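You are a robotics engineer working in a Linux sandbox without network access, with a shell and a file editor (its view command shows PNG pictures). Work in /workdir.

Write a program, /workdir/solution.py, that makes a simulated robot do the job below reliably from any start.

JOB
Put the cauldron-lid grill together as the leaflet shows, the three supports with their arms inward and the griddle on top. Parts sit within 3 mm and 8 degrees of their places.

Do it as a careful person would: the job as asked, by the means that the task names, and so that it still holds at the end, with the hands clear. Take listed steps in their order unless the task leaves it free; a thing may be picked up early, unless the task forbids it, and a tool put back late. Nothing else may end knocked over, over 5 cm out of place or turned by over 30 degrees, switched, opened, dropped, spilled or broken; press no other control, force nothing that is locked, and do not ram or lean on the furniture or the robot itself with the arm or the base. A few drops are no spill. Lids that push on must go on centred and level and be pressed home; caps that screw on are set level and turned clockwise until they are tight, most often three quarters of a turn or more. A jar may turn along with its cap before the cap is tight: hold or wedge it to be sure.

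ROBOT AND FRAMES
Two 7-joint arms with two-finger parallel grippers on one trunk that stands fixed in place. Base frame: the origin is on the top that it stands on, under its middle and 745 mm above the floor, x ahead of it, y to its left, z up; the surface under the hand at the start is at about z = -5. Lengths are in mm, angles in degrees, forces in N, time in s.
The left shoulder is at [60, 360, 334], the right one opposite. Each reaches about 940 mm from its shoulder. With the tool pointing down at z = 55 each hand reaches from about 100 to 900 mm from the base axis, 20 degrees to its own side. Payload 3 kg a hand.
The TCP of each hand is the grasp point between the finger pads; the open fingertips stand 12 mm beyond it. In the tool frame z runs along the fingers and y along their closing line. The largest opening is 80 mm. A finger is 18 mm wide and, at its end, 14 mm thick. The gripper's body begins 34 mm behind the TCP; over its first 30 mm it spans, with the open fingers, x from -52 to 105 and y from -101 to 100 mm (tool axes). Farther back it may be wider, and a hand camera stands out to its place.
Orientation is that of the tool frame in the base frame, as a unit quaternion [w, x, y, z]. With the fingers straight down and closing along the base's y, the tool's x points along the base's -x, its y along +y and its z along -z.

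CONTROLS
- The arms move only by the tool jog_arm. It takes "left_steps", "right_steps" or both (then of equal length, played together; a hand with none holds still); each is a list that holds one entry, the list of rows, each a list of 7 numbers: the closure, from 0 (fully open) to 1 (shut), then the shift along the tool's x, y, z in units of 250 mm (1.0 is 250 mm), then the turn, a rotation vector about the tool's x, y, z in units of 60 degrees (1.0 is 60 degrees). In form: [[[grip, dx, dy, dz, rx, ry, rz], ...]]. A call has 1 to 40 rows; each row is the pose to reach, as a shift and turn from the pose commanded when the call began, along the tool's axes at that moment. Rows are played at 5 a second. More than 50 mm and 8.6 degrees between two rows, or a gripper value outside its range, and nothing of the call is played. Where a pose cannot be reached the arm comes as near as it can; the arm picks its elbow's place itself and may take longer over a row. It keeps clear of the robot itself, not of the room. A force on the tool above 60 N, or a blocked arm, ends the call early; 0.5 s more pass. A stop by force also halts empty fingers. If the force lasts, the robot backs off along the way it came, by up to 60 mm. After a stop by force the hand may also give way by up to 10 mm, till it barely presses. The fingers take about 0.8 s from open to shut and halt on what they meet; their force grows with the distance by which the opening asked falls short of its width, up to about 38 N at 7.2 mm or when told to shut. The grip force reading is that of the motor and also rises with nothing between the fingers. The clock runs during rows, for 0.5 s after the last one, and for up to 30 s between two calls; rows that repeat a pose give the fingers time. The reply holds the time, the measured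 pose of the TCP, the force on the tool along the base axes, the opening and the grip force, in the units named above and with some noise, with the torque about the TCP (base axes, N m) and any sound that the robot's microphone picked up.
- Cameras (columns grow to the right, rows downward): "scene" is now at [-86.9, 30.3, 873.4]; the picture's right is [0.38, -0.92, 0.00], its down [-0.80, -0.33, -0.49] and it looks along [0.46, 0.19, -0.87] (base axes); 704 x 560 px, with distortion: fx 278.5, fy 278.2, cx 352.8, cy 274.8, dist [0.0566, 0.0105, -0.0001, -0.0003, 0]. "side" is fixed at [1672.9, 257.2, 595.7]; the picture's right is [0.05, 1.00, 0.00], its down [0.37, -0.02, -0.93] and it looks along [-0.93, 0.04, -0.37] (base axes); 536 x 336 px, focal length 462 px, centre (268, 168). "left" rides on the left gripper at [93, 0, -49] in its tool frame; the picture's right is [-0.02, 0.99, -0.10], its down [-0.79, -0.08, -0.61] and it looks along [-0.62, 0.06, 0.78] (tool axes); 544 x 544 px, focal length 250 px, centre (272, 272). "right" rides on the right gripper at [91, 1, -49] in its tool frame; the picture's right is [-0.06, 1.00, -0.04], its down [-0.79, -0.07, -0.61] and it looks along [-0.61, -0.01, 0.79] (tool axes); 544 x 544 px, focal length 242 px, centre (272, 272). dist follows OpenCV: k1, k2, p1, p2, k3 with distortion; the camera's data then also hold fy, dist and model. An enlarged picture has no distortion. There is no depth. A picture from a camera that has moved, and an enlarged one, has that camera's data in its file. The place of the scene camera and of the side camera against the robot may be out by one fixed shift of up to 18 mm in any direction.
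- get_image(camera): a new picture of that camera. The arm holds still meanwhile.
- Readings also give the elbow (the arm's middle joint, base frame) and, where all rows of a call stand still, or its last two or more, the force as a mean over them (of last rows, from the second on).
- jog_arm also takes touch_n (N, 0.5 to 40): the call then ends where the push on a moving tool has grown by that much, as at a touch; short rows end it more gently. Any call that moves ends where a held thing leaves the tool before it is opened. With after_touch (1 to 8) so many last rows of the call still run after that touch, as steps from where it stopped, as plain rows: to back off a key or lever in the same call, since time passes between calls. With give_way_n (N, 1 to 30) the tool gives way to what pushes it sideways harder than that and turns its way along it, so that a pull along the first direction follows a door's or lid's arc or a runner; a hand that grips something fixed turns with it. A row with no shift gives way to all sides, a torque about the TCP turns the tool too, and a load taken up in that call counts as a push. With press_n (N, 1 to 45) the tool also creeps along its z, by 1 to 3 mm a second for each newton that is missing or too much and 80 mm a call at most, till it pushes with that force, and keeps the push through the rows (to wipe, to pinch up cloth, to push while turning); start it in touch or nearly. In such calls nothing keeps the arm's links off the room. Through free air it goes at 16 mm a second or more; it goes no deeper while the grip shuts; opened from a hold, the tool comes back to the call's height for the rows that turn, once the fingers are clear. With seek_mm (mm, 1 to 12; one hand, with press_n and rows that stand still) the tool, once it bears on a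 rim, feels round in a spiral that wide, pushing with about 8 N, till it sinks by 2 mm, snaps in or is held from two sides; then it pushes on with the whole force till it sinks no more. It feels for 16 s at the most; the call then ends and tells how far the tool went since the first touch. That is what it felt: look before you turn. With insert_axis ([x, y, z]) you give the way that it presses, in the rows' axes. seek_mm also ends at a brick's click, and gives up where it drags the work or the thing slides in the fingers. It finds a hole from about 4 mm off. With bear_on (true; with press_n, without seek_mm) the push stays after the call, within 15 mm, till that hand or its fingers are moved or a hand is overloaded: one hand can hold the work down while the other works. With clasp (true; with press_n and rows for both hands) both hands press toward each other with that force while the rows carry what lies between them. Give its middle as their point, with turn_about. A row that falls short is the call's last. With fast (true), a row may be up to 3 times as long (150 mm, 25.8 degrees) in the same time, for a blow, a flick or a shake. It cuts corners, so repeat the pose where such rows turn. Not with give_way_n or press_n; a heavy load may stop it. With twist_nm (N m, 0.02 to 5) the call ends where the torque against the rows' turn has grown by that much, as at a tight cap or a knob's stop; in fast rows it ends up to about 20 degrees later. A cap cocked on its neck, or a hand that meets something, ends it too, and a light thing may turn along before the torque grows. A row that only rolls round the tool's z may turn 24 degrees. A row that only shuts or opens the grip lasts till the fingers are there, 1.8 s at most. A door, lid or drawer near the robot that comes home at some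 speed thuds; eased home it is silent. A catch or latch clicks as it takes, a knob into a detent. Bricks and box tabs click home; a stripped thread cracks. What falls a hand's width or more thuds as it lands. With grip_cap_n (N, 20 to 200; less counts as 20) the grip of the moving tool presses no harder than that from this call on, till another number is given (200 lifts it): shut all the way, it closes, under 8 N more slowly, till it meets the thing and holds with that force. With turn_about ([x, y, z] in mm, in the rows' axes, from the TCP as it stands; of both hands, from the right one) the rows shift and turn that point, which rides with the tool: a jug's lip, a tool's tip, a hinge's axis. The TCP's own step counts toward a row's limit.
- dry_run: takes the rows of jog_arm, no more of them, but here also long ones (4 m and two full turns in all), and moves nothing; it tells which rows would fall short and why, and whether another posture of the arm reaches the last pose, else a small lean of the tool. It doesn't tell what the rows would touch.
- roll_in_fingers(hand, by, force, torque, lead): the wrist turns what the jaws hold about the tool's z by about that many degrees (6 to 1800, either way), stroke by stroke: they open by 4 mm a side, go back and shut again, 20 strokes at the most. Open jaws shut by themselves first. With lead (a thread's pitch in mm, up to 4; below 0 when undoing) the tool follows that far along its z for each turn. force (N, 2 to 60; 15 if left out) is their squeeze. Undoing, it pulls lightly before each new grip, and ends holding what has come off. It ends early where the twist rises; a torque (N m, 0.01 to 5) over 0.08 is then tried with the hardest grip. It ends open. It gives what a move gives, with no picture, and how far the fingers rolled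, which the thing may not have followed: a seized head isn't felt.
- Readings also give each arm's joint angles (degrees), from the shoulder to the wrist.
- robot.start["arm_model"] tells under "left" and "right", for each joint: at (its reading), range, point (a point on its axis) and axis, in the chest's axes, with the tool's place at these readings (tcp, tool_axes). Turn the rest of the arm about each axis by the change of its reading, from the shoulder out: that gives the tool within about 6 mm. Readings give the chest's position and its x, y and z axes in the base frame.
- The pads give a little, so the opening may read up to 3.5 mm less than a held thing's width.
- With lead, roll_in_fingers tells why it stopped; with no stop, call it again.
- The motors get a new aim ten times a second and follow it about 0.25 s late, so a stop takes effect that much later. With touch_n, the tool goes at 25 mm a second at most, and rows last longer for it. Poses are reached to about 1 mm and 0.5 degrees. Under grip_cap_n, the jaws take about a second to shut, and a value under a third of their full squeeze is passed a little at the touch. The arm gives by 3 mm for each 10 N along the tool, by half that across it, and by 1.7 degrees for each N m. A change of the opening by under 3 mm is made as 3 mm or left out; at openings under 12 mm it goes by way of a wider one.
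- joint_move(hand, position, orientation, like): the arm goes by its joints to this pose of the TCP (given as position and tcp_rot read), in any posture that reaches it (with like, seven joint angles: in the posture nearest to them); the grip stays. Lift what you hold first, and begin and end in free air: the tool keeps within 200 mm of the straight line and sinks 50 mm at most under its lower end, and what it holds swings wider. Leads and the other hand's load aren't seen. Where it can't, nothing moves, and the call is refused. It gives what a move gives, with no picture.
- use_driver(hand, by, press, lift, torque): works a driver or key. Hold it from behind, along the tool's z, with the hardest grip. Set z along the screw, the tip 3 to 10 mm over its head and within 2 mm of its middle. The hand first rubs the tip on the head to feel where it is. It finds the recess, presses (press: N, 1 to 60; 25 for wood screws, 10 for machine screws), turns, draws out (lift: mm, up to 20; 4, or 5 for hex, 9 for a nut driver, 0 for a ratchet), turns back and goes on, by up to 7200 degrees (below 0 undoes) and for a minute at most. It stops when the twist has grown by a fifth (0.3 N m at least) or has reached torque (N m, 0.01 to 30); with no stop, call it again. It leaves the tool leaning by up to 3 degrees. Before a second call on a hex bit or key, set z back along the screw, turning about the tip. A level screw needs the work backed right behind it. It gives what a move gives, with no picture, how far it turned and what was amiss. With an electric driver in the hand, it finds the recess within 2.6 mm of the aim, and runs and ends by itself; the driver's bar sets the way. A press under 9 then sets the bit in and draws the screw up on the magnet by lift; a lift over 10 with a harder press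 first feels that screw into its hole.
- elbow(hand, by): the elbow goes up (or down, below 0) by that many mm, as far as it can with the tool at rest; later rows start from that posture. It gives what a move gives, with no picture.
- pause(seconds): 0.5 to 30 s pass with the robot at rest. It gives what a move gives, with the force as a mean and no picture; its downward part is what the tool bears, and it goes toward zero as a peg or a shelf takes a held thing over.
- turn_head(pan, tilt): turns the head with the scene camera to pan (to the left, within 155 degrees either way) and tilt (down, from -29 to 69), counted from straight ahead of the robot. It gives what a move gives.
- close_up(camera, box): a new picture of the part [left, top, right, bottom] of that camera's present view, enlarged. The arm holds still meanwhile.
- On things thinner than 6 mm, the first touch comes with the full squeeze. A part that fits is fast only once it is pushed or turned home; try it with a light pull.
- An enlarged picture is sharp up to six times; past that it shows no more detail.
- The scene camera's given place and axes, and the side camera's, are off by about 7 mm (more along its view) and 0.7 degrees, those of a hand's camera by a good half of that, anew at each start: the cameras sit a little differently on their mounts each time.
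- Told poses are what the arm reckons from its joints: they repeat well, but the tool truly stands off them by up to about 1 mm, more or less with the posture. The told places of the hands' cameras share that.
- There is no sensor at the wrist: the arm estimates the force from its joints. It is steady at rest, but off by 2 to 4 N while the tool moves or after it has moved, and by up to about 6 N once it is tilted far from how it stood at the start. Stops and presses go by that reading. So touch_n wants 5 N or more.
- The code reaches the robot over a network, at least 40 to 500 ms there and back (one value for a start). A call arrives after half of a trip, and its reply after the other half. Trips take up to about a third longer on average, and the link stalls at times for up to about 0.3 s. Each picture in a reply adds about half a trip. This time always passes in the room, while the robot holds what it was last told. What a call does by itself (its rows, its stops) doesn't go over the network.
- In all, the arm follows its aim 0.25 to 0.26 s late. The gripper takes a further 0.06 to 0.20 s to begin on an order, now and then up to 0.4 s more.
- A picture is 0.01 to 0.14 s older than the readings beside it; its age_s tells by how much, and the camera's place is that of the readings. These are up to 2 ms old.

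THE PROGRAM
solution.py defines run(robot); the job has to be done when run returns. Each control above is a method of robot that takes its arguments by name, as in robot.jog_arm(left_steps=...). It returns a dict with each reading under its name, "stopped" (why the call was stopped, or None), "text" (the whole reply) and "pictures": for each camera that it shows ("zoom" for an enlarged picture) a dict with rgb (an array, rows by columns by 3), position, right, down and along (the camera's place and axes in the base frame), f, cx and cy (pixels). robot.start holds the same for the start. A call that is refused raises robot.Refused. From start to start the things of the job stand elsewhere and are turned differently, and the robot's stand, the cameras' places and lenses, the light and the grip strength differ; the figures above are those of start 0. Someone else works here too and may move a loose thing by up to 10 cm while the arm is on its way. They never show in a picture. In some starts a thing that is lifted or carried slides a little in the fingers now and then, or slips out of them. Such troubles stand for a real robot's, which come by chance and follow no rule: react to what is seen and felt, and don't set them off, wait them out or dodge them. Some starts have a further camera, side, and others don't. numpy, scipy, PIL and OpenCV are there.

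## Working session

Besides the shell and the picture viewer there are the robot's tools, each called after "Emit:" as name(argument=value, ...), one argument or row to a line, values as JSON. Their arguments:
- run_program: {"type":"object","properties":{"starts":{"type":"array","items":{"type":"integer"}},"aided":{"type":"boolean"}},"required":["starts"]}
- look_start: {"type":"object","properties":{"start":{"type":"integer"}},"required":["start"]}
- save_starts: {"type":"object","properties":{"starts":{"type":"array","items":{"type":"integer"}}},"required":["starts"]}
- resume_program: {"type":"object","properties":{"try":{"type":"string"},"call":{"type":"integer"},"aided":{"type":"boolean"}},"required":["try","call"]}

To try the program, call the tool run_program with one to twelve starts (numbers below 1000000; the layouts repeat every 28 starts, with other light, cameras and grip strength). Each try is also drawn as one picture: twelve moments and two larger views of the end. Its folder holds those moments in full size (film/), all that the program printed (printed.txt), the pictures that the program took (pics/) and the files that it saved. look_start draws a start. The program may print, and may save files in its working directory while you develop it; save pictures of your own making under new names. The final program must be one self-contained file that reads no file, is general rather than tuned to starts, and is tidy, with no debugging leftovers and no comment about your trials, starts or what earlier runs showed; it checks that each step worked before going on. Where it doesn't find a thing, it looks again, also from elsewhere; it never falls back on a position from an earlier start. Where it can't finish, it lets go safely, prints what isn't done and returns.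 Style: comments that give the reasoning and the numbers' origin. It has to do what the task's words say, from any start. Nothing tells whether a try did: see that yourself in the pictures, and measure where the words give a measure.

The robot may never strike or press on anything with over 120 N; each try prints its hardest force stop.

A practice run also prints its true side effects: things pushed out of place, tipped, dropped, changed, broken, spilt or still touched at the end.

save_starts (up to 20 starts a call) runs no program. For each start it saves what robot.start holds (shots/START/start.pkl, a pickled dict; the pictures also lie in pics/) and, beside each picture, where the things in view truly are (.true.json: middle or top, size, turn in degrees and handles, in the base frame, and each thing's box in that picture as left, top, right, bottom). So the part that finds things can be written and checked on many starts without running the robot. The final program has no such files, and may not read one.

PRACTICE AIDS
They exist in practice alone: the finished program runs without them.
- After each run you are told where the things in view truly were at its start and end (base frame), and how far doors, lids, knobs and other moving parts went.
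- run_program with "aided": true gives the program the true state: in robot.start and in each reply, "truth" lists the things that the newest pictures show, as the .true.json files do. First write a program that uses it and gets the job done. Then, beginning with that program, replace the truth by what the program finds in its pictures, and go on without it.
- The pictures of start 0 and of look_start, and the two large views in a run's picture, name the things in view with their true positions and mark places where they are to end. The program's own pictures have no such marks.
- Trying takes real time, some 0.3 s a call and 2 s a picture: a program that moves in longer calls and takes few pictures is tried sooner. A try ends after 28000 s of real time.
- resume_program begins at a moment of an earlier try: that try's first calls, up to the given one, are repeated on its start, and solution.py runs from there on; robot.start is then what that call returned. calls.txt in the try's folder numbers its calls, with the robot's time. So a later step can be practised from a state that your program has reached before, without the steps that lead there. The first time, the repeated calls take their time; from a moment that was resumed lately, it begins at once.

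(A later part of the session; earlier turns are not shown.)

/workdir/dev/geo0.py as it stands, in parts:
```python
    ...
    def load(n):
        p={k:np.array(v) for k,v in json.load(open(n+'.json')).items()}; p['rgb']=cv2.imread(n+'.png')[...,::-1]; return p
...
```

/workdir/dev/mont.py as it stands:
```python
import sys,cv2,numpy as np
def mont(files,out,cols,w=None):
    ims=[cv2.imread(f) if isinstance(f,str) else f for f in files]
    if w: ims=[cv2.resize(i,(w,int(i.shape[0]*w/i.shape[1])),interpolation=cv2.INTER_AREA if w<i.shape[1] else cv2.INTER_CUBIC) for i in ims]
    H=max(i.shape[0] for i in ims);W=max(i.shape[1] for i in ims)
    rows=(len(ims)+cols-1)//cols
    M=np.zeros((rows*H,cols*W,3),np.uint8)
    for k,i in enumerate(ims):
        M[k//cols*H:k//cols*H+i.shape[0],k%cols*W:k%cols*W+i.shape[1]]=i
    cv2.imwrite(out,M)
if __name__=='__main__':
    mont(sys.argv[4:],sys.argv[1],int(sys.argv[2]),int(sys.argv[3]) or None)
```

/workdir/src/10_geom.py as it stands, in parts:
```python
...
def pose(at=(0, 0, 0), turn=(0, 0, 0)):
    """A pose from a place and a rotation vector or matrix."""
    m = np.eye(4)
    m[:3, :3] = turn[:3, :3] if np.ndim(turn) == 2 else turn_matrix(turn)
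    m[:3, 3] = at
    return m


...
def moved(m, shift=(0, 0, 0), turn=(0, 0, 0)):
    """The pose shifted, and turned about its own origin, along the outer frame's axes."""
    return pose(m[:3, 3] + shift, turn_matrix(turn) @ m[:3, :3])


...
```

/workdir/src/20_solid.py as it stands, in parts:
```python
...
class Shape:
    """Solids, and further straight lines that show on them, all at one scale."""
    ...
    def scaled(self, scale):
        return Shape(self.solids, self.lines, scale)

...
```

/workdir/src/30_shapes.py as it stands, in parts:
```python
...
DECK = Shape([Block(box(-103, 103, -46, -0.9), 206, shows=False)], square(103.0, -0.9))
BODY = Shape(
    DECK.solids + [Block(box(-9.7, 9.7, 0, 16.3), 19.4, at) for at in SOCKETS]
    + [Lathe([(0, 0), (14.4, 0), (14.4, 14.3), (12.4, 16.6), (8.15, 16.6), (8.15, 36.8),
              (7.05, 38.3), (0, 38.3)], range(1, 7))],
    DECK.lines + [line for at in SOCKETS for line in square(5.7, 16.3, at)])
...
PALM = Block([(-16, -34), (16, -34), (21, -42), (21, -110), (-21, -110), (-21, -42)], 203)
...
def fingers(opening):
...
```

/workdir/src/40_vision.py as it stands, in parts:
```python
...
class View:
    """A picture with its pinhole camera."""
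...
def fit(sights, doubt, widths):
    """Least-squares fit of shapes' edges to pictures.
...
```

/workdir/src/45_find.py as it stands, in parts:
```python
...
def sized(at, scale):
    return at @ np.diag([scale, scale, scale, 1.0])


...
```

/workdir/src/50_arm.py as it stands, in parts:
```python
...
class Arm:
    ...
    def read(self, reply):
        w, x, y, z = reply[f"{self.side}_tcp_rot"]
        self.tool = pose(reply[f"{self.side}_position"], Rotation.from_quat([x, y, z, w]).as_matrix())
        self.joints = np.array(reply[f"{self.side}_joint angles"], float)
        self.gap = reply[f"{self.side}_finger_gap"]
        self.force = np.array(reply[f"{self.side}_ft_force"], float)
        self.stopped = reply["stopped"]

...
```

```bash
cd /workdir && head -60 dev/summ.txt && cat dev/t6.py && cat dev/run_x.py && ls runs
```

```text
== 0 ['scene', 'right', 'left', 'side'] L [402.9, 538.0, 276.8] R [653.6, 4.1, 327.1] [22.5, 60.4] [-86.9  30.3 873.4] (560, 704, 3) 278.5 (544, 544, 3) 250.0
    burner cap             [777.0, 342.0, 11.0] [59.0, 59.0, 14.0] 14.0 19 [-8.0, 30.0] 
    burner head            [590.0, 319.0, 31.0] [56.0, 56.0, 52.0] -103.0 0 [5.0, 57.0] 
    burner parts board     [619.0, 360.0, 0.0] [230.0, 299.0, 10.0] 34.0 0 [-5.0, 5.0] 
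    cauldron lid griddle   [593.0, 474.0, 32.0] [184.0, 184.0, 54.0] 85.0 0 [5.0, 59.0] 
    drip pan               [240.0, 50.0, 17.0] [148.0, 145.0, 23.0] -163.0 0 [6.0, 28.0] 
    flame ring             [688.0, 266.0, 12.0] [56.0, 56.0, 13.0] 143.0 0 [5.0, 19.0] 
    grill body             [425.0, 184.0, 40.0] [206.0, 214.0, 90.0] 26.0 0 [-5.0, 85.0] 
    grill leaflet          [395.0, 565.0, 121.0] [399.0, 183.0, 252.0] 34.0 0 [-5.0, 248.0] 
    lid support            [87.0, 114.0, 55.0] [45.0, 12.0, 101.0] 128.0 3 [4.0, 107.0] 
    lid support            [132.0, 150.0, 55.0] [45.0, 12.0, 101.0] 128.0 3 [4.0, 107.0] 
    lid support            [176.0, 185.0, 55.0] [45.0, 12.0, 101.0] 128.0 3 [4.0, 107.0] 
== 1 ['scene', 'right', 'left', 'side'] L [460.5, 490.2, 314.9] R [578.3, 53.7, 293.0] [20.7, 62.2] [-88.7  27.  870.9] (560, 704, 3) 336.5 (544, 544, 3) 237.8
    burner cap             [465.0, 369.0, 11.0] [56.0, 56.0, 13.0] 65.0 0 [4.0, 17.0] 
    burner head            [651.0, 257.0, 29.0] [53.0, 53.0, 49.0] -95.0 0 [4.0, 53.0] 
    burner parts board     [605.0, 353.0, -1.0] [258.0, 282.0, 10.0] 43.0 0 [-6.0, 4.0] 
    cauldron lid griddle   [580.0, 428.0, 30.0] [174.0, 174.0, 51.0] -23.0 0 [4.0, 55.0] 
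    drip pan               [217.0, -18.0, 14.0] [140.0, 137.0, 21.0] 55.0 0 [3.0, 25.0] 
    flame ring             [732.0, 369.0, 11.0] [53.0, 53.0, 13.0] 112.0 0 [4.0, 17.0] 
    grill body             [437.0, 155.0, 36.0] [195.0, 203.0, 85.0] 132.0 0 [-6.0, 79.0] 
    grill leaflet          [389.0, 578.0, 122.0] [408.0, 187.0, 258.0] 38.0 0 [-6.0, 251.0] 
    lid support            [109.0, 57.0, 51.0] [43.0, 12.0, 96.0] 132.0 3 [2.0, 100.0] 
    lid support            [149.0, 93.0, 51.0] [43.0, 12.0, 96.0] 132.0 3 [2.0, 100.0] 
    lid support            [188.0, 130.0, 51.0] [43.0, 12.0, 96.0] 132.0 3 [2.0, 100.0] 
== 2 ['scene', 'right', 'left', 'side'] L [500.6, 347.1, 372.6] R [562.2, -172.9, 317.1] [1.1, 60.1] [-80.5   1.6 873.7] (560, 704, 3) 286.9 (544, 544, 3) 251.7
    burner cap             [758.0, 30.0, 14.0] [60.0, 60.0, 14.0] 136.0 0 [7.0, 21.0] 
    burner head            [683.0, 7.0, 33.0] [56.0, 56.0, 52.0] 37.0 0 [7.0, 60.0] 
    cauldron lid griddle   [744.0, 222.0, 34.0] [186.0, 186.0, 54.0] 30.0 0 [7.0, 62.0] 
    drip pan               [242.0, -8.0, 19.0] [151.0, 147.0, 23.0] 173.0 0 [7.0, 30.0] 
    flame ring             [859.0, 114.0, 14.0] [56.0, 56.0, 14.0] 78.0 0 [7.0, 21.0] 
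    grill body             [499.0, -9.0, 42.0] [209.0, 218.0, 91.0] -161.0 0 [-3.0, 88.0] 
    grill leaflet          [656.0, 434.0, 124.0] [405.0, 186.0, 256.0] 12.0 0 [-3.0, 252.0] 
    lid support            [167.0, 160.0, 57.0] [46.0, 13.0, 102.0] 92.0 4 [5.0, 110.0] 
    lid support            [224.0, 162.0, 57.0] [46.0, 13.0, 102.0] 92.0 4 [5.0, 110.0] 
    lid support            [282.0, 164.0, 57.0] [46.0, 13.0, 102.0] 92.0 4 [5.0, 110.0] 
== 3 ['scene', 'right', 'left', 'side'] L [398.6, 467.9, 270.6] R [555.6, 60.0, 359.2] [18.7, 61.0] [-86.   25.  872.4] (560, 704, 3) 318.5 (544, 544, 3) 261.0
    burner cap             [695.0, 267.0, 12.0] [59.0, 59.0, 14.0] -147.0 0 [5.0, 19.0] 
    burner head            [593.0, 190.0, 31.0] [56.0, 56.0, 52.0] 2.0 0 [5.0, 57.0] 
    burner parts board     [646.0, 325.0, 0.0] [249.0, 264.0, 10.0] 29.0 0 [-5.0, 5.0] 
    cauldron lid griddle   [684.0, 426.0, 32.0] [185.0, 185.0, 54.0] -179.0 0 [5.0, 59.0] 
    drip pan               [254.0, -55.0, 17.0] [150.0, 146.0, 23.0] 14.0 0 [6.0, 28.0] 
    flame ring             [501.0, 350.0, 12.0] [56.0, 56.0, 14.0] 74.0 0 [5.0, 19.0] 
    grill body             [427.0, 157.0, 40.0] [208.0, 217.0, 91.0] 30.0 0 [-5.0, 86.0] 
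    grill leaflet          [450.0, 546.0, 124.0] [407.0, 187.0, 257.0] 31.0 0 [-5.0, 252.0] 
    lid support            [104.0, 108.0, 56.0] [46.0, 13.0, 102.0] 122.0 3 [4.0, 108.0] 
    lid support            [153.0, 138.0, 56.0] [46.0, 13.0, 102.0] 122.0 4 [3.0, 108.0] 
    lid support            [201.0, 168.0, 56.0] [46.0, 13.0, 102.0] 122.0 3 [4.0, 108.0] 
== 4 ['scene', 'right', 'left', 'side'] L [558.0, 42.0, 336.7] R [406.9, -330.8, 296.4] [-17.6, 60.6] [-84.9 -23.8 873.1] (560, 704, 3) 327.9 (544, 544, 3) 254.2
    burner cap             [815.0, -301.0, 9.0] [61.0, 61.0, 15.0] -9.0 0 [2.0, 17.0] 
    burner head            [628.0, -279.0, 29.0] [58.0, 58.0, 54.0] -54.0 0 [2.0, 56.0] 
    burner parts board     [721.0, -173.0, -3.0] [241.0, 268.0, 10.0] -11.0 0 [-7.0, 2.0] 
    cauldron lid griddle   [828.0, -131.0, 30.0] [192.0, 192.0, 56.0] 50.0 0 [2.0, 58.0] 
    drip pan               [181.0, -127.0, 15.0] [155.0, 151.0, 24.0] -50.0 0 [3.0, 27.0] 
    flame ring             [714.0, -258.0, 9.0] [58.0, 58.0, 14.0] 30.0 0 [2.0, 16.0] 
    grill body             [473.0, -114.0, 39.0] [216.0, 224.0, 94.0] -11.0 0 [-7.0, 86.0] 
    grill leaflet          [762.0, 133.0, 127.0] [426.0, 195.0, 269.0] -14.0 0 [-7.0, 261.0] 
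    lid support            [179.0, 65.0, 55.0] [47.0, 13.0, 106.0] 74.0 4 [1.0, 110.0] 
    lid support            [236.0, 49.0, 55.0] [47.0, 13.0, 106.0] 74.0 4 [1.0, 110.0] 
    lid support            [293.0, 33.0, 55.0] [47.0, 13.0, 106.0] 74.0 4 [1.0, 110.0] 
== 5 ['scene', 'right', 'left', 'side'] L [395.2, 533.4, 332.4] R [606.2, 76.9, 313.3] [14.9, 59.3] [-81.8  20.9 875. ] (560, 704, 3) 362.2 (544, 544, 3) 285.3
exec(open('/workdir/dev/lib.py').read())
class R: pass
def scene(s):
    r=R(); r.start=pickle.load(open('/workdir/shots/%d/start.pkl'%s,'rb')); r.start.setdefault('stopped',None)
    import json
    T={}
    for f in glob.glob('/workdir/shots/%d/**/*.true.json'%s,recursive=True):
        d=json.load(open(f)); d=d['things'] if isinstance(d,dict) else d
        for t in d: T[t['name'],tuple(t['centre'])]=t
    j=Job(r); T=list(T.values())
    t=[t for t in T if t['name']=='grill body'][0]
    k=t['size'][1]/214.4; table=t['foot_top_z'][0]
    c=apply(pose(t['centre'],[0,0,t['yaw']]),[0,4.2,0]); j.body=Thing(GRILL,pose([c[0],c[1],table+52*k],[0,0,t['yaw']]),k)
    for t in T:
        kind=KINDS.get(t['name'])
        if t['name']=='grill leaflet': j.leaflet=Thing(LEAFLET,pose([*t['centre'][:2],table],[0,0,t['yaw']+90])@pose([-t['size'][1]/2,0,0]),t['size'][0]/405)
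        if not kind or kind is GRILL: continue
        if kind is SUPPORT: at=pose(t['centre'],[0,0,t['yaw']])@pose(turn=[0,-2.8,0])@pose([14.7*k,0,-50*k])
        else: at=pose([*t['centre'][:2],table+10.2*k])
        j.loose.append(Thing(kind,at,k))
    return j
if __name__=='__main__':
  for s in [int(a) for a in sys.argv[1:]]:
    j=scene(s); t0=time.time(); print(s,end=': ')
    for kind in STEPS:
        ts=[t for t in j.loose if t.kind is kind]
        if not ts: print('?',end=' '); continue
        t=min(ts,key=lambda t:norm(t.place-j.body.place))
        try: p=j.plan(t,j.arms)
        except Setback as e: print('FAIL',kind.name,end=' '); continue
        print('%s %s c%.0f p%.0f%s;'%(kind.name[-4:],p.arm.side[0],p.cost,np.degrees(np.arcsin(p.grasp[2,0])),' X' if kind is SUPPORT and p.width>20 else ''),end=' ')
        j.loose.remove(t); t.at=j.body.at@p.seat; j.placed.append(t)
    print('%.0fs'%(time.time()-t0))
def run(robot):
    import re
    L,R=[Arm(robot,s) for s in ('left','right')]
    def dry(arm,tools):
        rows=[]
        for t in tools:
            st=inv(arm.tool)@t; rows.append([0.6,*(st[:3,3]/250),*(turn_vector(st)/60)])
        l=robot.dry_run(**{arm.side+'_steps':[np.array(rows).tolist()]})['text']
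        m=re.search(r'short: row ([\d, ]+)\(row \d: (.*?); short by ([\d.]+)',l)
        return m[1].replace(', ','')+m[2][-4:]+' '+m[3] if m else 'ok'
    L.park(); R.park()
    ims=[]
    for pan in (120,60,-60,-120):
        robot.turn_head(pan=pan,tilt=15); ims.append(robot.get_image(camera='scene')['pictures']['scene']['rgb'][:,:,::-1])
    cv2.imwrite('pano.png',np.hstack(ims))
    robot.turn_head(pan=0,tilt=60)
    for az,rad,z in ((95,520,600),):
        L.travel(downward(az,at=L.shoulder*[1,1,0]+apply(spin(az),[rad,0,z]))); print('LEFT',az,L.joints,L.stopped)
        for yaw,sg in ((128,-1),(-52,1)):
            R.travel(downward(yaw,0,[260,60,350])); print(' R',R.joints,R.stopped)
            for p in ((167,194),(123,220),(80,188),(38,156),(100,67)):
                print('  ',yaw,p,*[dry(R,[downward(yaw,pitch*sg,[*p,z]) for z in (350,230,140,81)]) for pitch in (0,10,20,30,40)],sep=' | ')
    print('\n'*3000)
003_start0
004_start0
005_start0
006_start0
007_start0
008_start0
008_start4
009_start0
010_start0
010_start22
011_start1
011_start10
011_start11
011_start12
011_start2
011_start3
011_start4
011_start5
011_start6
011_start7
011_start8
011_start9
012_start14
012_start17
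012_start19
012_start20
012_start22
012_start25
013_start0
014_start0
015_start1
015_start12
015_start22
```

View /workdir/start0/pics/000_scene.png

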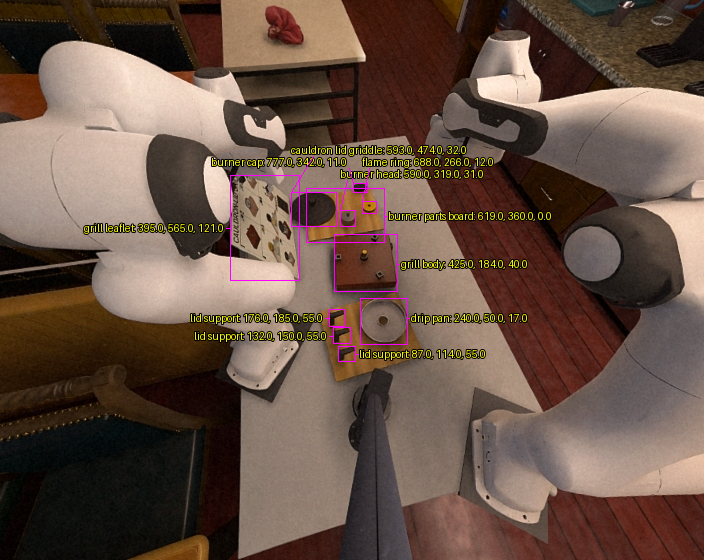

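View /workdir/start0/pics/000_side.png

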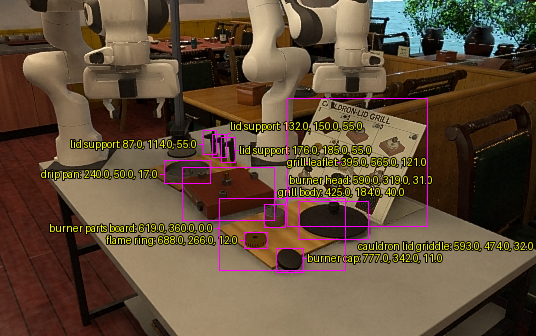

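```bash
cd /workdir && ls runs/013_start0 | head -30 && python3 dev/mont.py /tmp/m.png 3 544 runs/013_start0/v00[1-6].jpg && sed -n '/^== 28/,/^== 29/p' dev/summ.txt
```

```text
calls.txt
film
film.png
pics
printed.txt
solution.py
v001.jpg
v001.pkl
v002.jpg
v002.pkl
v003.jpg
v003.pkl
v004.jpg
v004.pkl
v005.jpg
v005.pkl
v006.jpg
v006.pkl
v007.jpg
v007.pkl
v008.jpg
v008.pkl
v009.jpg
v009.pkl
v010.jpg
v010.pkl
v011.jpg
v011.pkl
v012.jpg
v012.pkl
== 28 ['scene', 'right', 'left', 'side'] L [446.8, 495.1, 375.3] R [481.6, 61.6, 372.0] [14.0, 61.6] [-85.1  18.6 871.7] (560, 704, 3) 280.6 (544, 544, 3) 242.8
    burner cap             [777.0, 342.0, 11.0] [59.0, 59.0, 14.0] 14.0 19 [-8.0, 30.0] 
    burner head            [590.0, 319.0, 31.0] [56.0, 56.0, 52.0] -103.0 0 [5.0, 57.0] 
    burner parts board     [619.0, 360.0, 0.0] [230.0, 299.0, 10.0] 34.0 0 [-5.0, 5.0] 
    cauldron lid griddle   [593.0, 475.0, 32.0] [184.0, 184.0, 54.0] 85.0 0 [5.0, 59.0] 
    drip pan               [240.0, 50.0, 17.0] [148.0, 145.0, 23.0] -163.0 0 [6.0, 28.0] 
    flame ring             [688.0, 266.0, 12.0] [56.0, 56.0, 13.0] 143.0 0 [5.0, 19.0] 
    grill body             [425.0, 184.0, 40.0] [206.0, 214.0, 90.0] 26.0 0 [-5.0, 85.0] 
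    grill leaflet          [395.0, 565.0, 121.0] [399.0, 183.0, 252.0] 34.0 0 [-5.0, 248.0] 
    lid support            [87.0, 114.0, 55.0] [45.0, 12.0, 101.0] 128.0 3 [4.0, 107.0] 
    lid support            [132.0, 150.0, 55.0] [45.0, 12.0, 101.0] 128.0 3 [4.0, 107.0] 
    lid support            [176.0, 185.0, 55.0] [45.0, 12.0, 101.0] 128.0 3 [4.0, 107.0] 
== 29 ['scene', 'right', 'left', 'side'] L [398.8, 546.1, 299.1] R [483.7, 36.6, 296.6] [17.8, 62.0] [-87.   23.4 871.2] (560, 704, 3) 324.2 (544, 544, 3) 262.9
```

View /tmp/m.png

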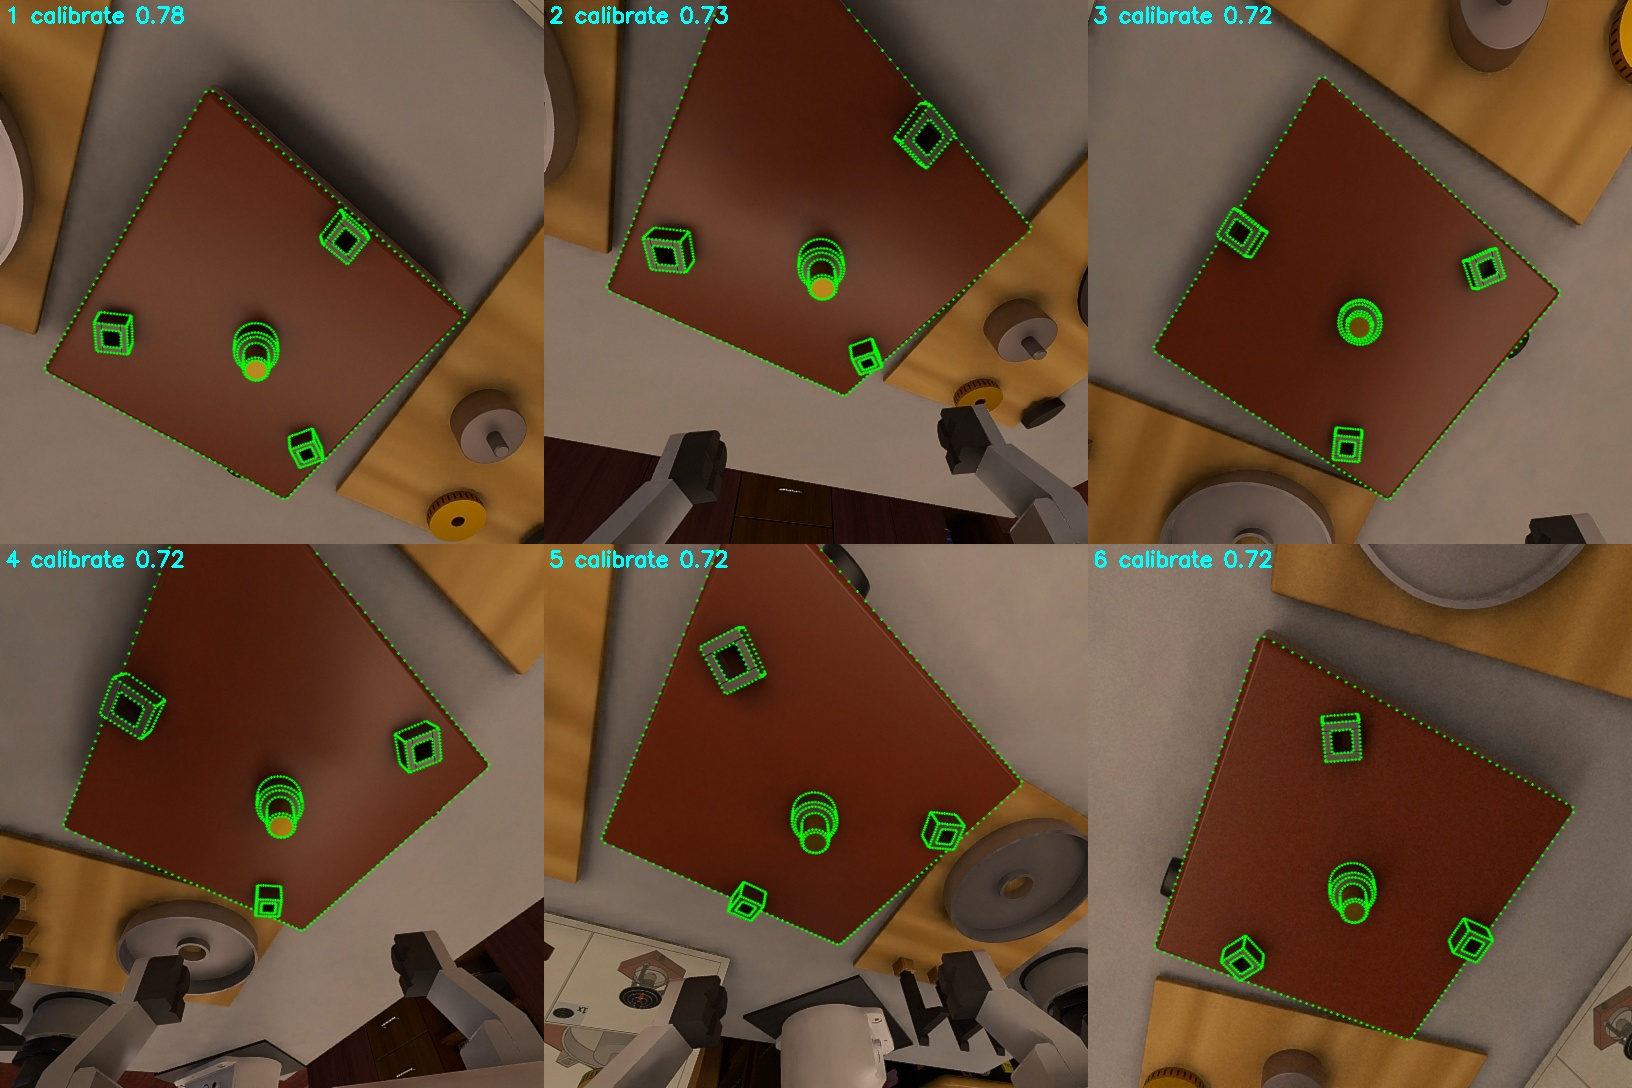

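```bash
cd /workdir && cat >> dev/lib.py <<'E'
def loadv(f):
    d=pickle.load(open(f,'rb')); v=View(cv2.imdecode(d['png'],1),*d['cam'])
    def sh(n,s):
        o=globals().get(n); o=o.shape if isinstance(o,Kind) else o
        return o.scaled(s) if o is not None else Shape([PALM,*fingers(round(d['gap'])).solids])
    v.screens=[(sh(n,s),a) for n,s,a in d['screens']]
    return v,[(sh(n,s),a) for n,s,a in d['items']],d['label']
E
cat > dev/t7.py <<'E'
exec(open('/workdir/dev/lib.py').read())
vs=[loadv('/workdir/runs/013_start0/v%03d.pkl'%i) for i in range(1,11)]
REST=Shape(BODY.solids,BODY.lines[4:])
sights=[]
for i,(v,it,l) in enumerate(vs):
    s,at=it[0]; k=s.scale
    P=lambda x,i=i,at=at: moved(at,x[2+6*i:5+6*i],x[5+6*i:8+6*i])
    sights+=[(v,REST.scaled(k),P),(v,DECK.scaled(k),lambda x,P=P:sized(P(x)@pose([0,0,x[0]]),1+x[1]/103))]
x,f=fit(sights,[3,2]+[3,3,3,1,1,1]*10,(1,.7,.5,.35,.35,.25,.25,.25))
print(x[:2],f); print(x[2:].reshape(-1,6))
E
python3 dev/t7.py; grep -n "calibrated" runs/013_start0/printed.txt
```

```text
[-1.71  0.07] 0.7649147344861343
[[ 0.11 -0.05  0.27 -0.19 -0.32 -0.  ]
 [-0.08  0.    0.51 -0.22 -0.24 -0.  ]
 [ 0.02  0.04  0.9  -0.03  0.05  0.01]
 [ 0.04  0.1   0.65 -0.27  0.16 -0.02]
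 [ 0.14 -0.03  0.6   0.18  0.16  0.01]
 [ 0.13  0.14  0.06  0.36 -0.22 -0.  ]
 [-0.05 -0.13  0.62  0.09 -0.03 -0.01]
 [ 0.05 -0.03  0.94  0.04  0.06  0.  ]
 [ 0.12 -0.06  0.66  0.18  0.13  0.01]
 [ 0.03  0.13  0.66 -0.26  0.13  0.  ]]
17:[  61] calibrated left [ 0.69 -2.79 -6.08] [-0.15 -0.07 -0.07] body [424.51 187.46  45.41] [-0.01 -0.04 26.29] 1.0009
31:[  96] calibrated right [-2.31 -3.27 -2.71] [0.04 0.02 0.14] body [423.62 187.94  45.43] [-0.03 -0.08 26.32] 0.9978
```

```bash
cd /workdir && sed -n 32,110p runs/013_start0/printed.txt | cut -c1-230; grep -n "touch" runs/013_start0/calls.txt | head -5 | cut -c1-600
```

```text
[  96] STEP drip pan
[  98]     r n7 ->[415.  186.9 450. ] err [0.1 1.9 0.2] rot 0.7 gap 80.0 F [-1. -0. -0.]  
[ 101]    travel right [-42.  -5.  -3.  93.  -0.  93.   0.]
[ 109]   fit survey [11] found 0.70 [-0.2  -0.06  0.3   0.08  0.08  0.02]
[ 122]   find griddle - 0.89 [594.5 476.5   4.6] tilt 0; 0.37 [497.5 196.7  -0.7] tilt 9;
[ 132]   find burner head - 0.73 [590.8 320.4   3.8] tilt 1; 0.65 [ 57.8 290.7   2.7] tilt 20;
[ 135]   find burner cap - 1.02 [778.2 342.8   0.3] tilt 12; 0.65 [65.9 -4.3  2.8] tilt 18;
[ 143]   find drip pan - 1.00 [240.3  49.4   3.3] tilt 1; 0.36 [574.6 488.6   2.2] tilt 9;
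[ 145]   find flame ring - 1.13 [690.8 267.2   3.6] tilt 1; 0.42 [182.4 170.    2.5] tilt 21;
[ 153]   find lid support - 1.18 [120.1 161.    4.2] tilt 2; 1.17 [164.2 196.3   4.4] tilt 3; 1.17 [ 76.1 126.    3.8] tilt 2; 0.64 [417.  489.7   3.8] tilt 2;
[ 153] survey 12 [('lid support', 1.18), ('lid support', 1.17), ('lid support', 1.17), ('flame ring', 1.13), ('burner cap', 1.02), ('drip pan', 1.0), ('griddle', 0.89), ('burner head', 0.73)] leaflet False
[ 154]  plan drip pan right cost 13.4 width 36.7 pitch -0 yaw 75 seat [0. 0. 0.] [ -0.   0. -45.]
[ 171]     r n5 ->[240.   49.3 170.3] err [-0.1  1.3  0.1] rot 0.3 gap 80.0 F [-0. -0.  2.]  
[ 171]    travel right [ 63.  -1.   4. 148.  -1.  33.  -8.]
[ 173]   find drip pan 13 0.98 [239.5  49.2   5.6] tilt 0; 0.17 [270.7  59.7   0.7] tilt 4;
[ 173]  plan drip pan right cost 12.3 width 36.7 pitch -0 yaw 75 seat [0. 0. 0.] [ -0.   0. -30.]
[ 175]     r n2 ->[239.4  49.1 172.6] err [ 0.7 -0.4  0.1] rot 0.4 gap 55.0 F [-1. -0.  0.]  
[ 175]     r n4 ->[239.4  49.1  82.6] err [-0.4  0.4  0.2] rot 0.4 gap 55.0 F [-2. -1.  1.]  
[ 177]   find drip pan 14 0.91 [239.6  49.3   5.4] tilt 0;
[ 177]     r n1 ->[239.5  49.3  67.4] err [-0.5  0.3  0.1] rot 0.3 gap 55.0 F [-2. -0.  0.]  
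[ 179]     r n10 ->[239.5  49.3  22.4] err [-0.3 -0.1  0.1] rot 0.3 gap 55.0 F [-0. -2.  2.] {'touch_n': 7} 
[ 180]     r n1 ->[239.2  49.2  22.5] err [ 0.2  0.1 -0.2] rot 0.4 gap 35.9 F [ 0. -2.  3.]  
[ 182]     r n5 ->[239.4  49.3  47.3] err [ 0.5 -0.3 -0.4] rot 0.2 gap 35.9 F [-1. -1. -2.]  
[ 184]     r n5 ->[239.9  49.  135.7] err [-0.2 -0.4 -0.1] rot 0.1 gap 35.9 F [-1. -1. -3.]  
[ 187]     r n10 ->[423.6 187.9 136.2] err [ 0.6  0.5 -0.6] rot 0.4 gap 35.9 F [-0. -2. -3.]  
[ 189]     r n3 ->[440.3 235.7 185.6] err [-0.2 -0.8 -0.4] rot 0.2 gap 35.9 F [-1. -2. -2.]  
[ 189]   fit sight_body [15] found 0.73 [ 0.31 -0.14 -0.49  0.01 -0.02 -0.  ]
[ 190]     r n3 ->[423.9 187.8 135.7] err [0.2 0.8 0.1] rot 0.2 gap 35.9 F [-1.  0. -1.]  
[ 191]     r n1 ->[423.9 187.8 120.1] err [ 0.   0.3 -0.1] rot 0.2 gap 35.9 F [-1.  0. -2.]  
[ 192]   fit sight_held [16] found 0.79 [ 0.34  0.25 -0.1  -0.2   0.47  0.  ]
[ 193]     r n2 ->[424.2 188.  108. ] err [-0.3 -0.   0.4] rot 0.6 gap 35.9 F [-0. -0. -1.]  
[ 194]     r n1 ->[424.2 188.  104. ] err [-0.4 -0.3 -0.9] rot 0.2 gap 35.9 F [-1. -1. -2.]  
[ 195]     r n1 ->[424.2 188.  102. ] err [-0.3 -0.3  0.2] rot 0.3 gap 35.9 F [-1. -1. -2.]  
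[ 196]     r n4 ->[424.2 188.   96. ] err [0.9 0.6 1. ] rot 0.5 gap 35.9 F [-1. -2. -2.] {'touch_n': 7} 
[ 198]     r n15 ->[424.2 188.   61.3] err [-0.1  0.6 16.2] rot 0.5 gap 35.9 F [-2. -0. -3.] {'touch_n': 7} stopped in row 10 (right hand): the force on the tool changed by as much as was asked; the commanded pose now 
[ 200]     r n2 ->[424.2 188.  120. ] err [ 0.3 -0.4  0.1] rot 0.2 gap 35.9 F [-2. -0. -3.]  
[ 200]   fit sight_held [17] found 0.78 [ 0.01 -0.02  0.02 -0.07  0.51  0.  ]
[ 202]     r n2 ->[424.2 188.1 108.1] err [0.3 0.4 0.1] rot 0.5 gap 35.9 F [-2. -0. -3.]  
[ 202]     r n1 ->[424.2 188.1 104.1] err [ 0.1  0.2 -0.5] rot 0.3 gap 35.9 F [-2. -1. -3.]  
[ 203]     r n1 ->[424.2 188.1 102.1] err [-0.2 -0.3  0.1] rot 0.3 gap 35.9 F [-2. -1. -2.]  
[ 205]     r n4 ->[424.2 188.1  96.1] err [-0.2 -0.3  0.3] rot 0.2 gap 35.9 F [-2. -1. -2.] {'touch_n': 7} 
[ 209]     r n15 ->[424.2 188.1  61.3] err [-0.3  0.3  1.9] rot 0.4 gap 35.9 F [-2. -2.  4.] {'touch_n': 7} 
[ 211]     r n1 ->[423.9 188.4  63.2] err [-0.1 -0.1  0.2] rot 0.1 gap 54.8 F [-1. -0.  2.]  
[ 212]     r n4 ->[423.8 188.3 108.4] err [ 0.2 -0.5 -2.4] rot 0.0 gap 54.8 F [-0. -1. -1.]  
[ 213]     r n4 ->[424.  187.8 181. ] err [0.5 0.3 0.3] rot 0.1 gap 79.8 F [-2. -1. -0.]  
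[ 213]   fit verify [18] found 0.80 [-0.28  0.29  2.11  0.22 -0.02  0.  ]
[ 213] STEP burner head
[ 214]  plan burner head left cost 10.2 width 55.5 pitch -0 yaw -0 seat [-0.    0.   16.56] [  0.   0. -45.]
[ 215]     r n7 ->[424.7 188.6 450. ] err [-0.1  1.1 -0.4] rot 0.1 gap 79.8 F [ 0. -1. -0.]  
[ 218]    travel right [-40.  -5.  -5.  92.  -0.  93.   0.]
[ 221]     l n5 ->[591.1 320.3 178.7] err [-1.5 -0.3 -0.7] rot 0.2 gap 80.0 F [-0. -0.  0.]  
[ 221]    travel left [ -2.  10.   7. 130.  -2.  40.   6.]
[ 222]   find burner head 19 0.91 [591.9 318.    0.7] tilt 1;
[ 222]  plan burner head left cost 10.2 width 55.5 pitch -0 yaw 45 seat [-0.    0.   16.56] [  0.   0. -45.]
[ 224]     l n10 ->[592.2 318.4 175.7] err [-0.  -0.8  0.2] rot 0.3 gap 73.0 F [0. 0. 1.]  
[ 225]     l n4 ->[592.2 318.4  85.7] err [0.5 0.2 0.4] rot 0.3 gap 73.0 F [-1. -0.  0.]  
[ 226]   find burner head 20 1.14 [590.1 318.2   5.3] tilt 0;
[ 227]     l n1 ->[590.1 318.3  75.3] err [-0.5  0.4 -0.3] rot 0.5 gap 73.0 F [-1. -1.  0.]  
[ 228]     l n9 ->[590.1 318.3  30.3] err [0.2 0.3 0.6] rot 0.2 gap 73.0 F [ 0. -1. -0.] {'touch_n': 7} 
[ 230]     l n1 ->[590.3 318.6  30.9] err [ 0.7  0.1 -0.4] rot 0.0 gap 54.6 F [ 1. -1. -0.]  
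[ 232]     l n5 ->[591.  318.7  55.5] err [-0.5  0.   0.2] rot 0.0 gap 54.6 F [-0. -2. -2.]  
[ 233]     l n5 ->[590.5 318.7 144.6] err [ 0.1 -0.4 -0.3] rot 0.2 gap 54.6 F [ 1.  0. -2.]  
[ 235]     l n9 ->[423.9 187.8 144.2] err [-0.7  0.3 -1. ] rot 0.3 gap 54.4 F [-0.  0. -2.]  
[ 236]     l n1 ->[423.2 188.1 143.2] err [0.1 0.1 0.1] rot 0.0 gap 54.4 F [-0.  0. -2.]  
[ 237]   fit sight_body [21] found 0.65 [-0.04 -0.28  1.32  0.04  0.07 -0.  ]
[ 238]     l n1 ->[423.9 187.5 145.5] err [0.2 0.2 0.2] rot 0.3 gap 54.4 F [ 0.  0. -2.]  
[ 239]     l n1 ->[423.9 187.5 159.4] err [ 0.1 -0.3 -0. ] rot 0.4 gap 54.4 F [ 0. -1. -3.]  
[ 239]   fit sight_held [22] found 0.69 [ 0.62  0.48  0.   -0.26  0.91  0.  ]
[ 240]   fit aim [23] found 0.82 [ 0.28  0.23  0.02 -0.   -0.   -0.  ]
[ 242]     l n6 ->[424.9 187.6 117.5] err [-0.2  0.4  0. ] rot 0.2 gap 54.4 F [ 0.  0. -0.]  
[ 243]     l n1 ->[424.9 187.6 113.5] err [ 0.7  0.2 -0.5] rot 0.2 gap 54.4 F [ 1.  0. -1.]  
[ 243]     l n1 ->[424.9 187.6 111.5] err [-0.5 -0.9  0. ] rot 0.6 gap 54.4 F [ 1.  0. -1.]  
[ 245]     l n4 ->[424.9 187.6 105.5] err [-0.5  0.2  0.3] rot 0.2 gap 54.4 F [-0. -0. -2.] {'touch_n': 7} 
[ 247]     l n8 ->[424.9 187.6  87.3] err [-0.   0.1  1.1] rot 0.5 gap 54.4 F [-1. -0.  1.] {'touch_n': 7} 
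[ 248]     l n1 ->[424.9 187.7  88.4] err [ 0.   0.2 -1.1] rot 0.2 gap 73.3 F [ 0. -0. -0.]  
[ 249]     l n4 ->[424.9 187.9 132.3] err [ 0.4  0.1 -0.4] rot 0.2 gap 73.3 F [-0. -1. -1.]  
[ 250]     l n4 ->[425.3 188.  206.9] err [-0.2 -0.4  0.7] rot 0.1 gap 80.0 F [-0.  0.  1.]  
[ 251]   fit verify [24] found 0.83 [ 0.19 -0.24  0.06 -0.37  0.39  0.  ]
[ 251] STEP flame ring
```

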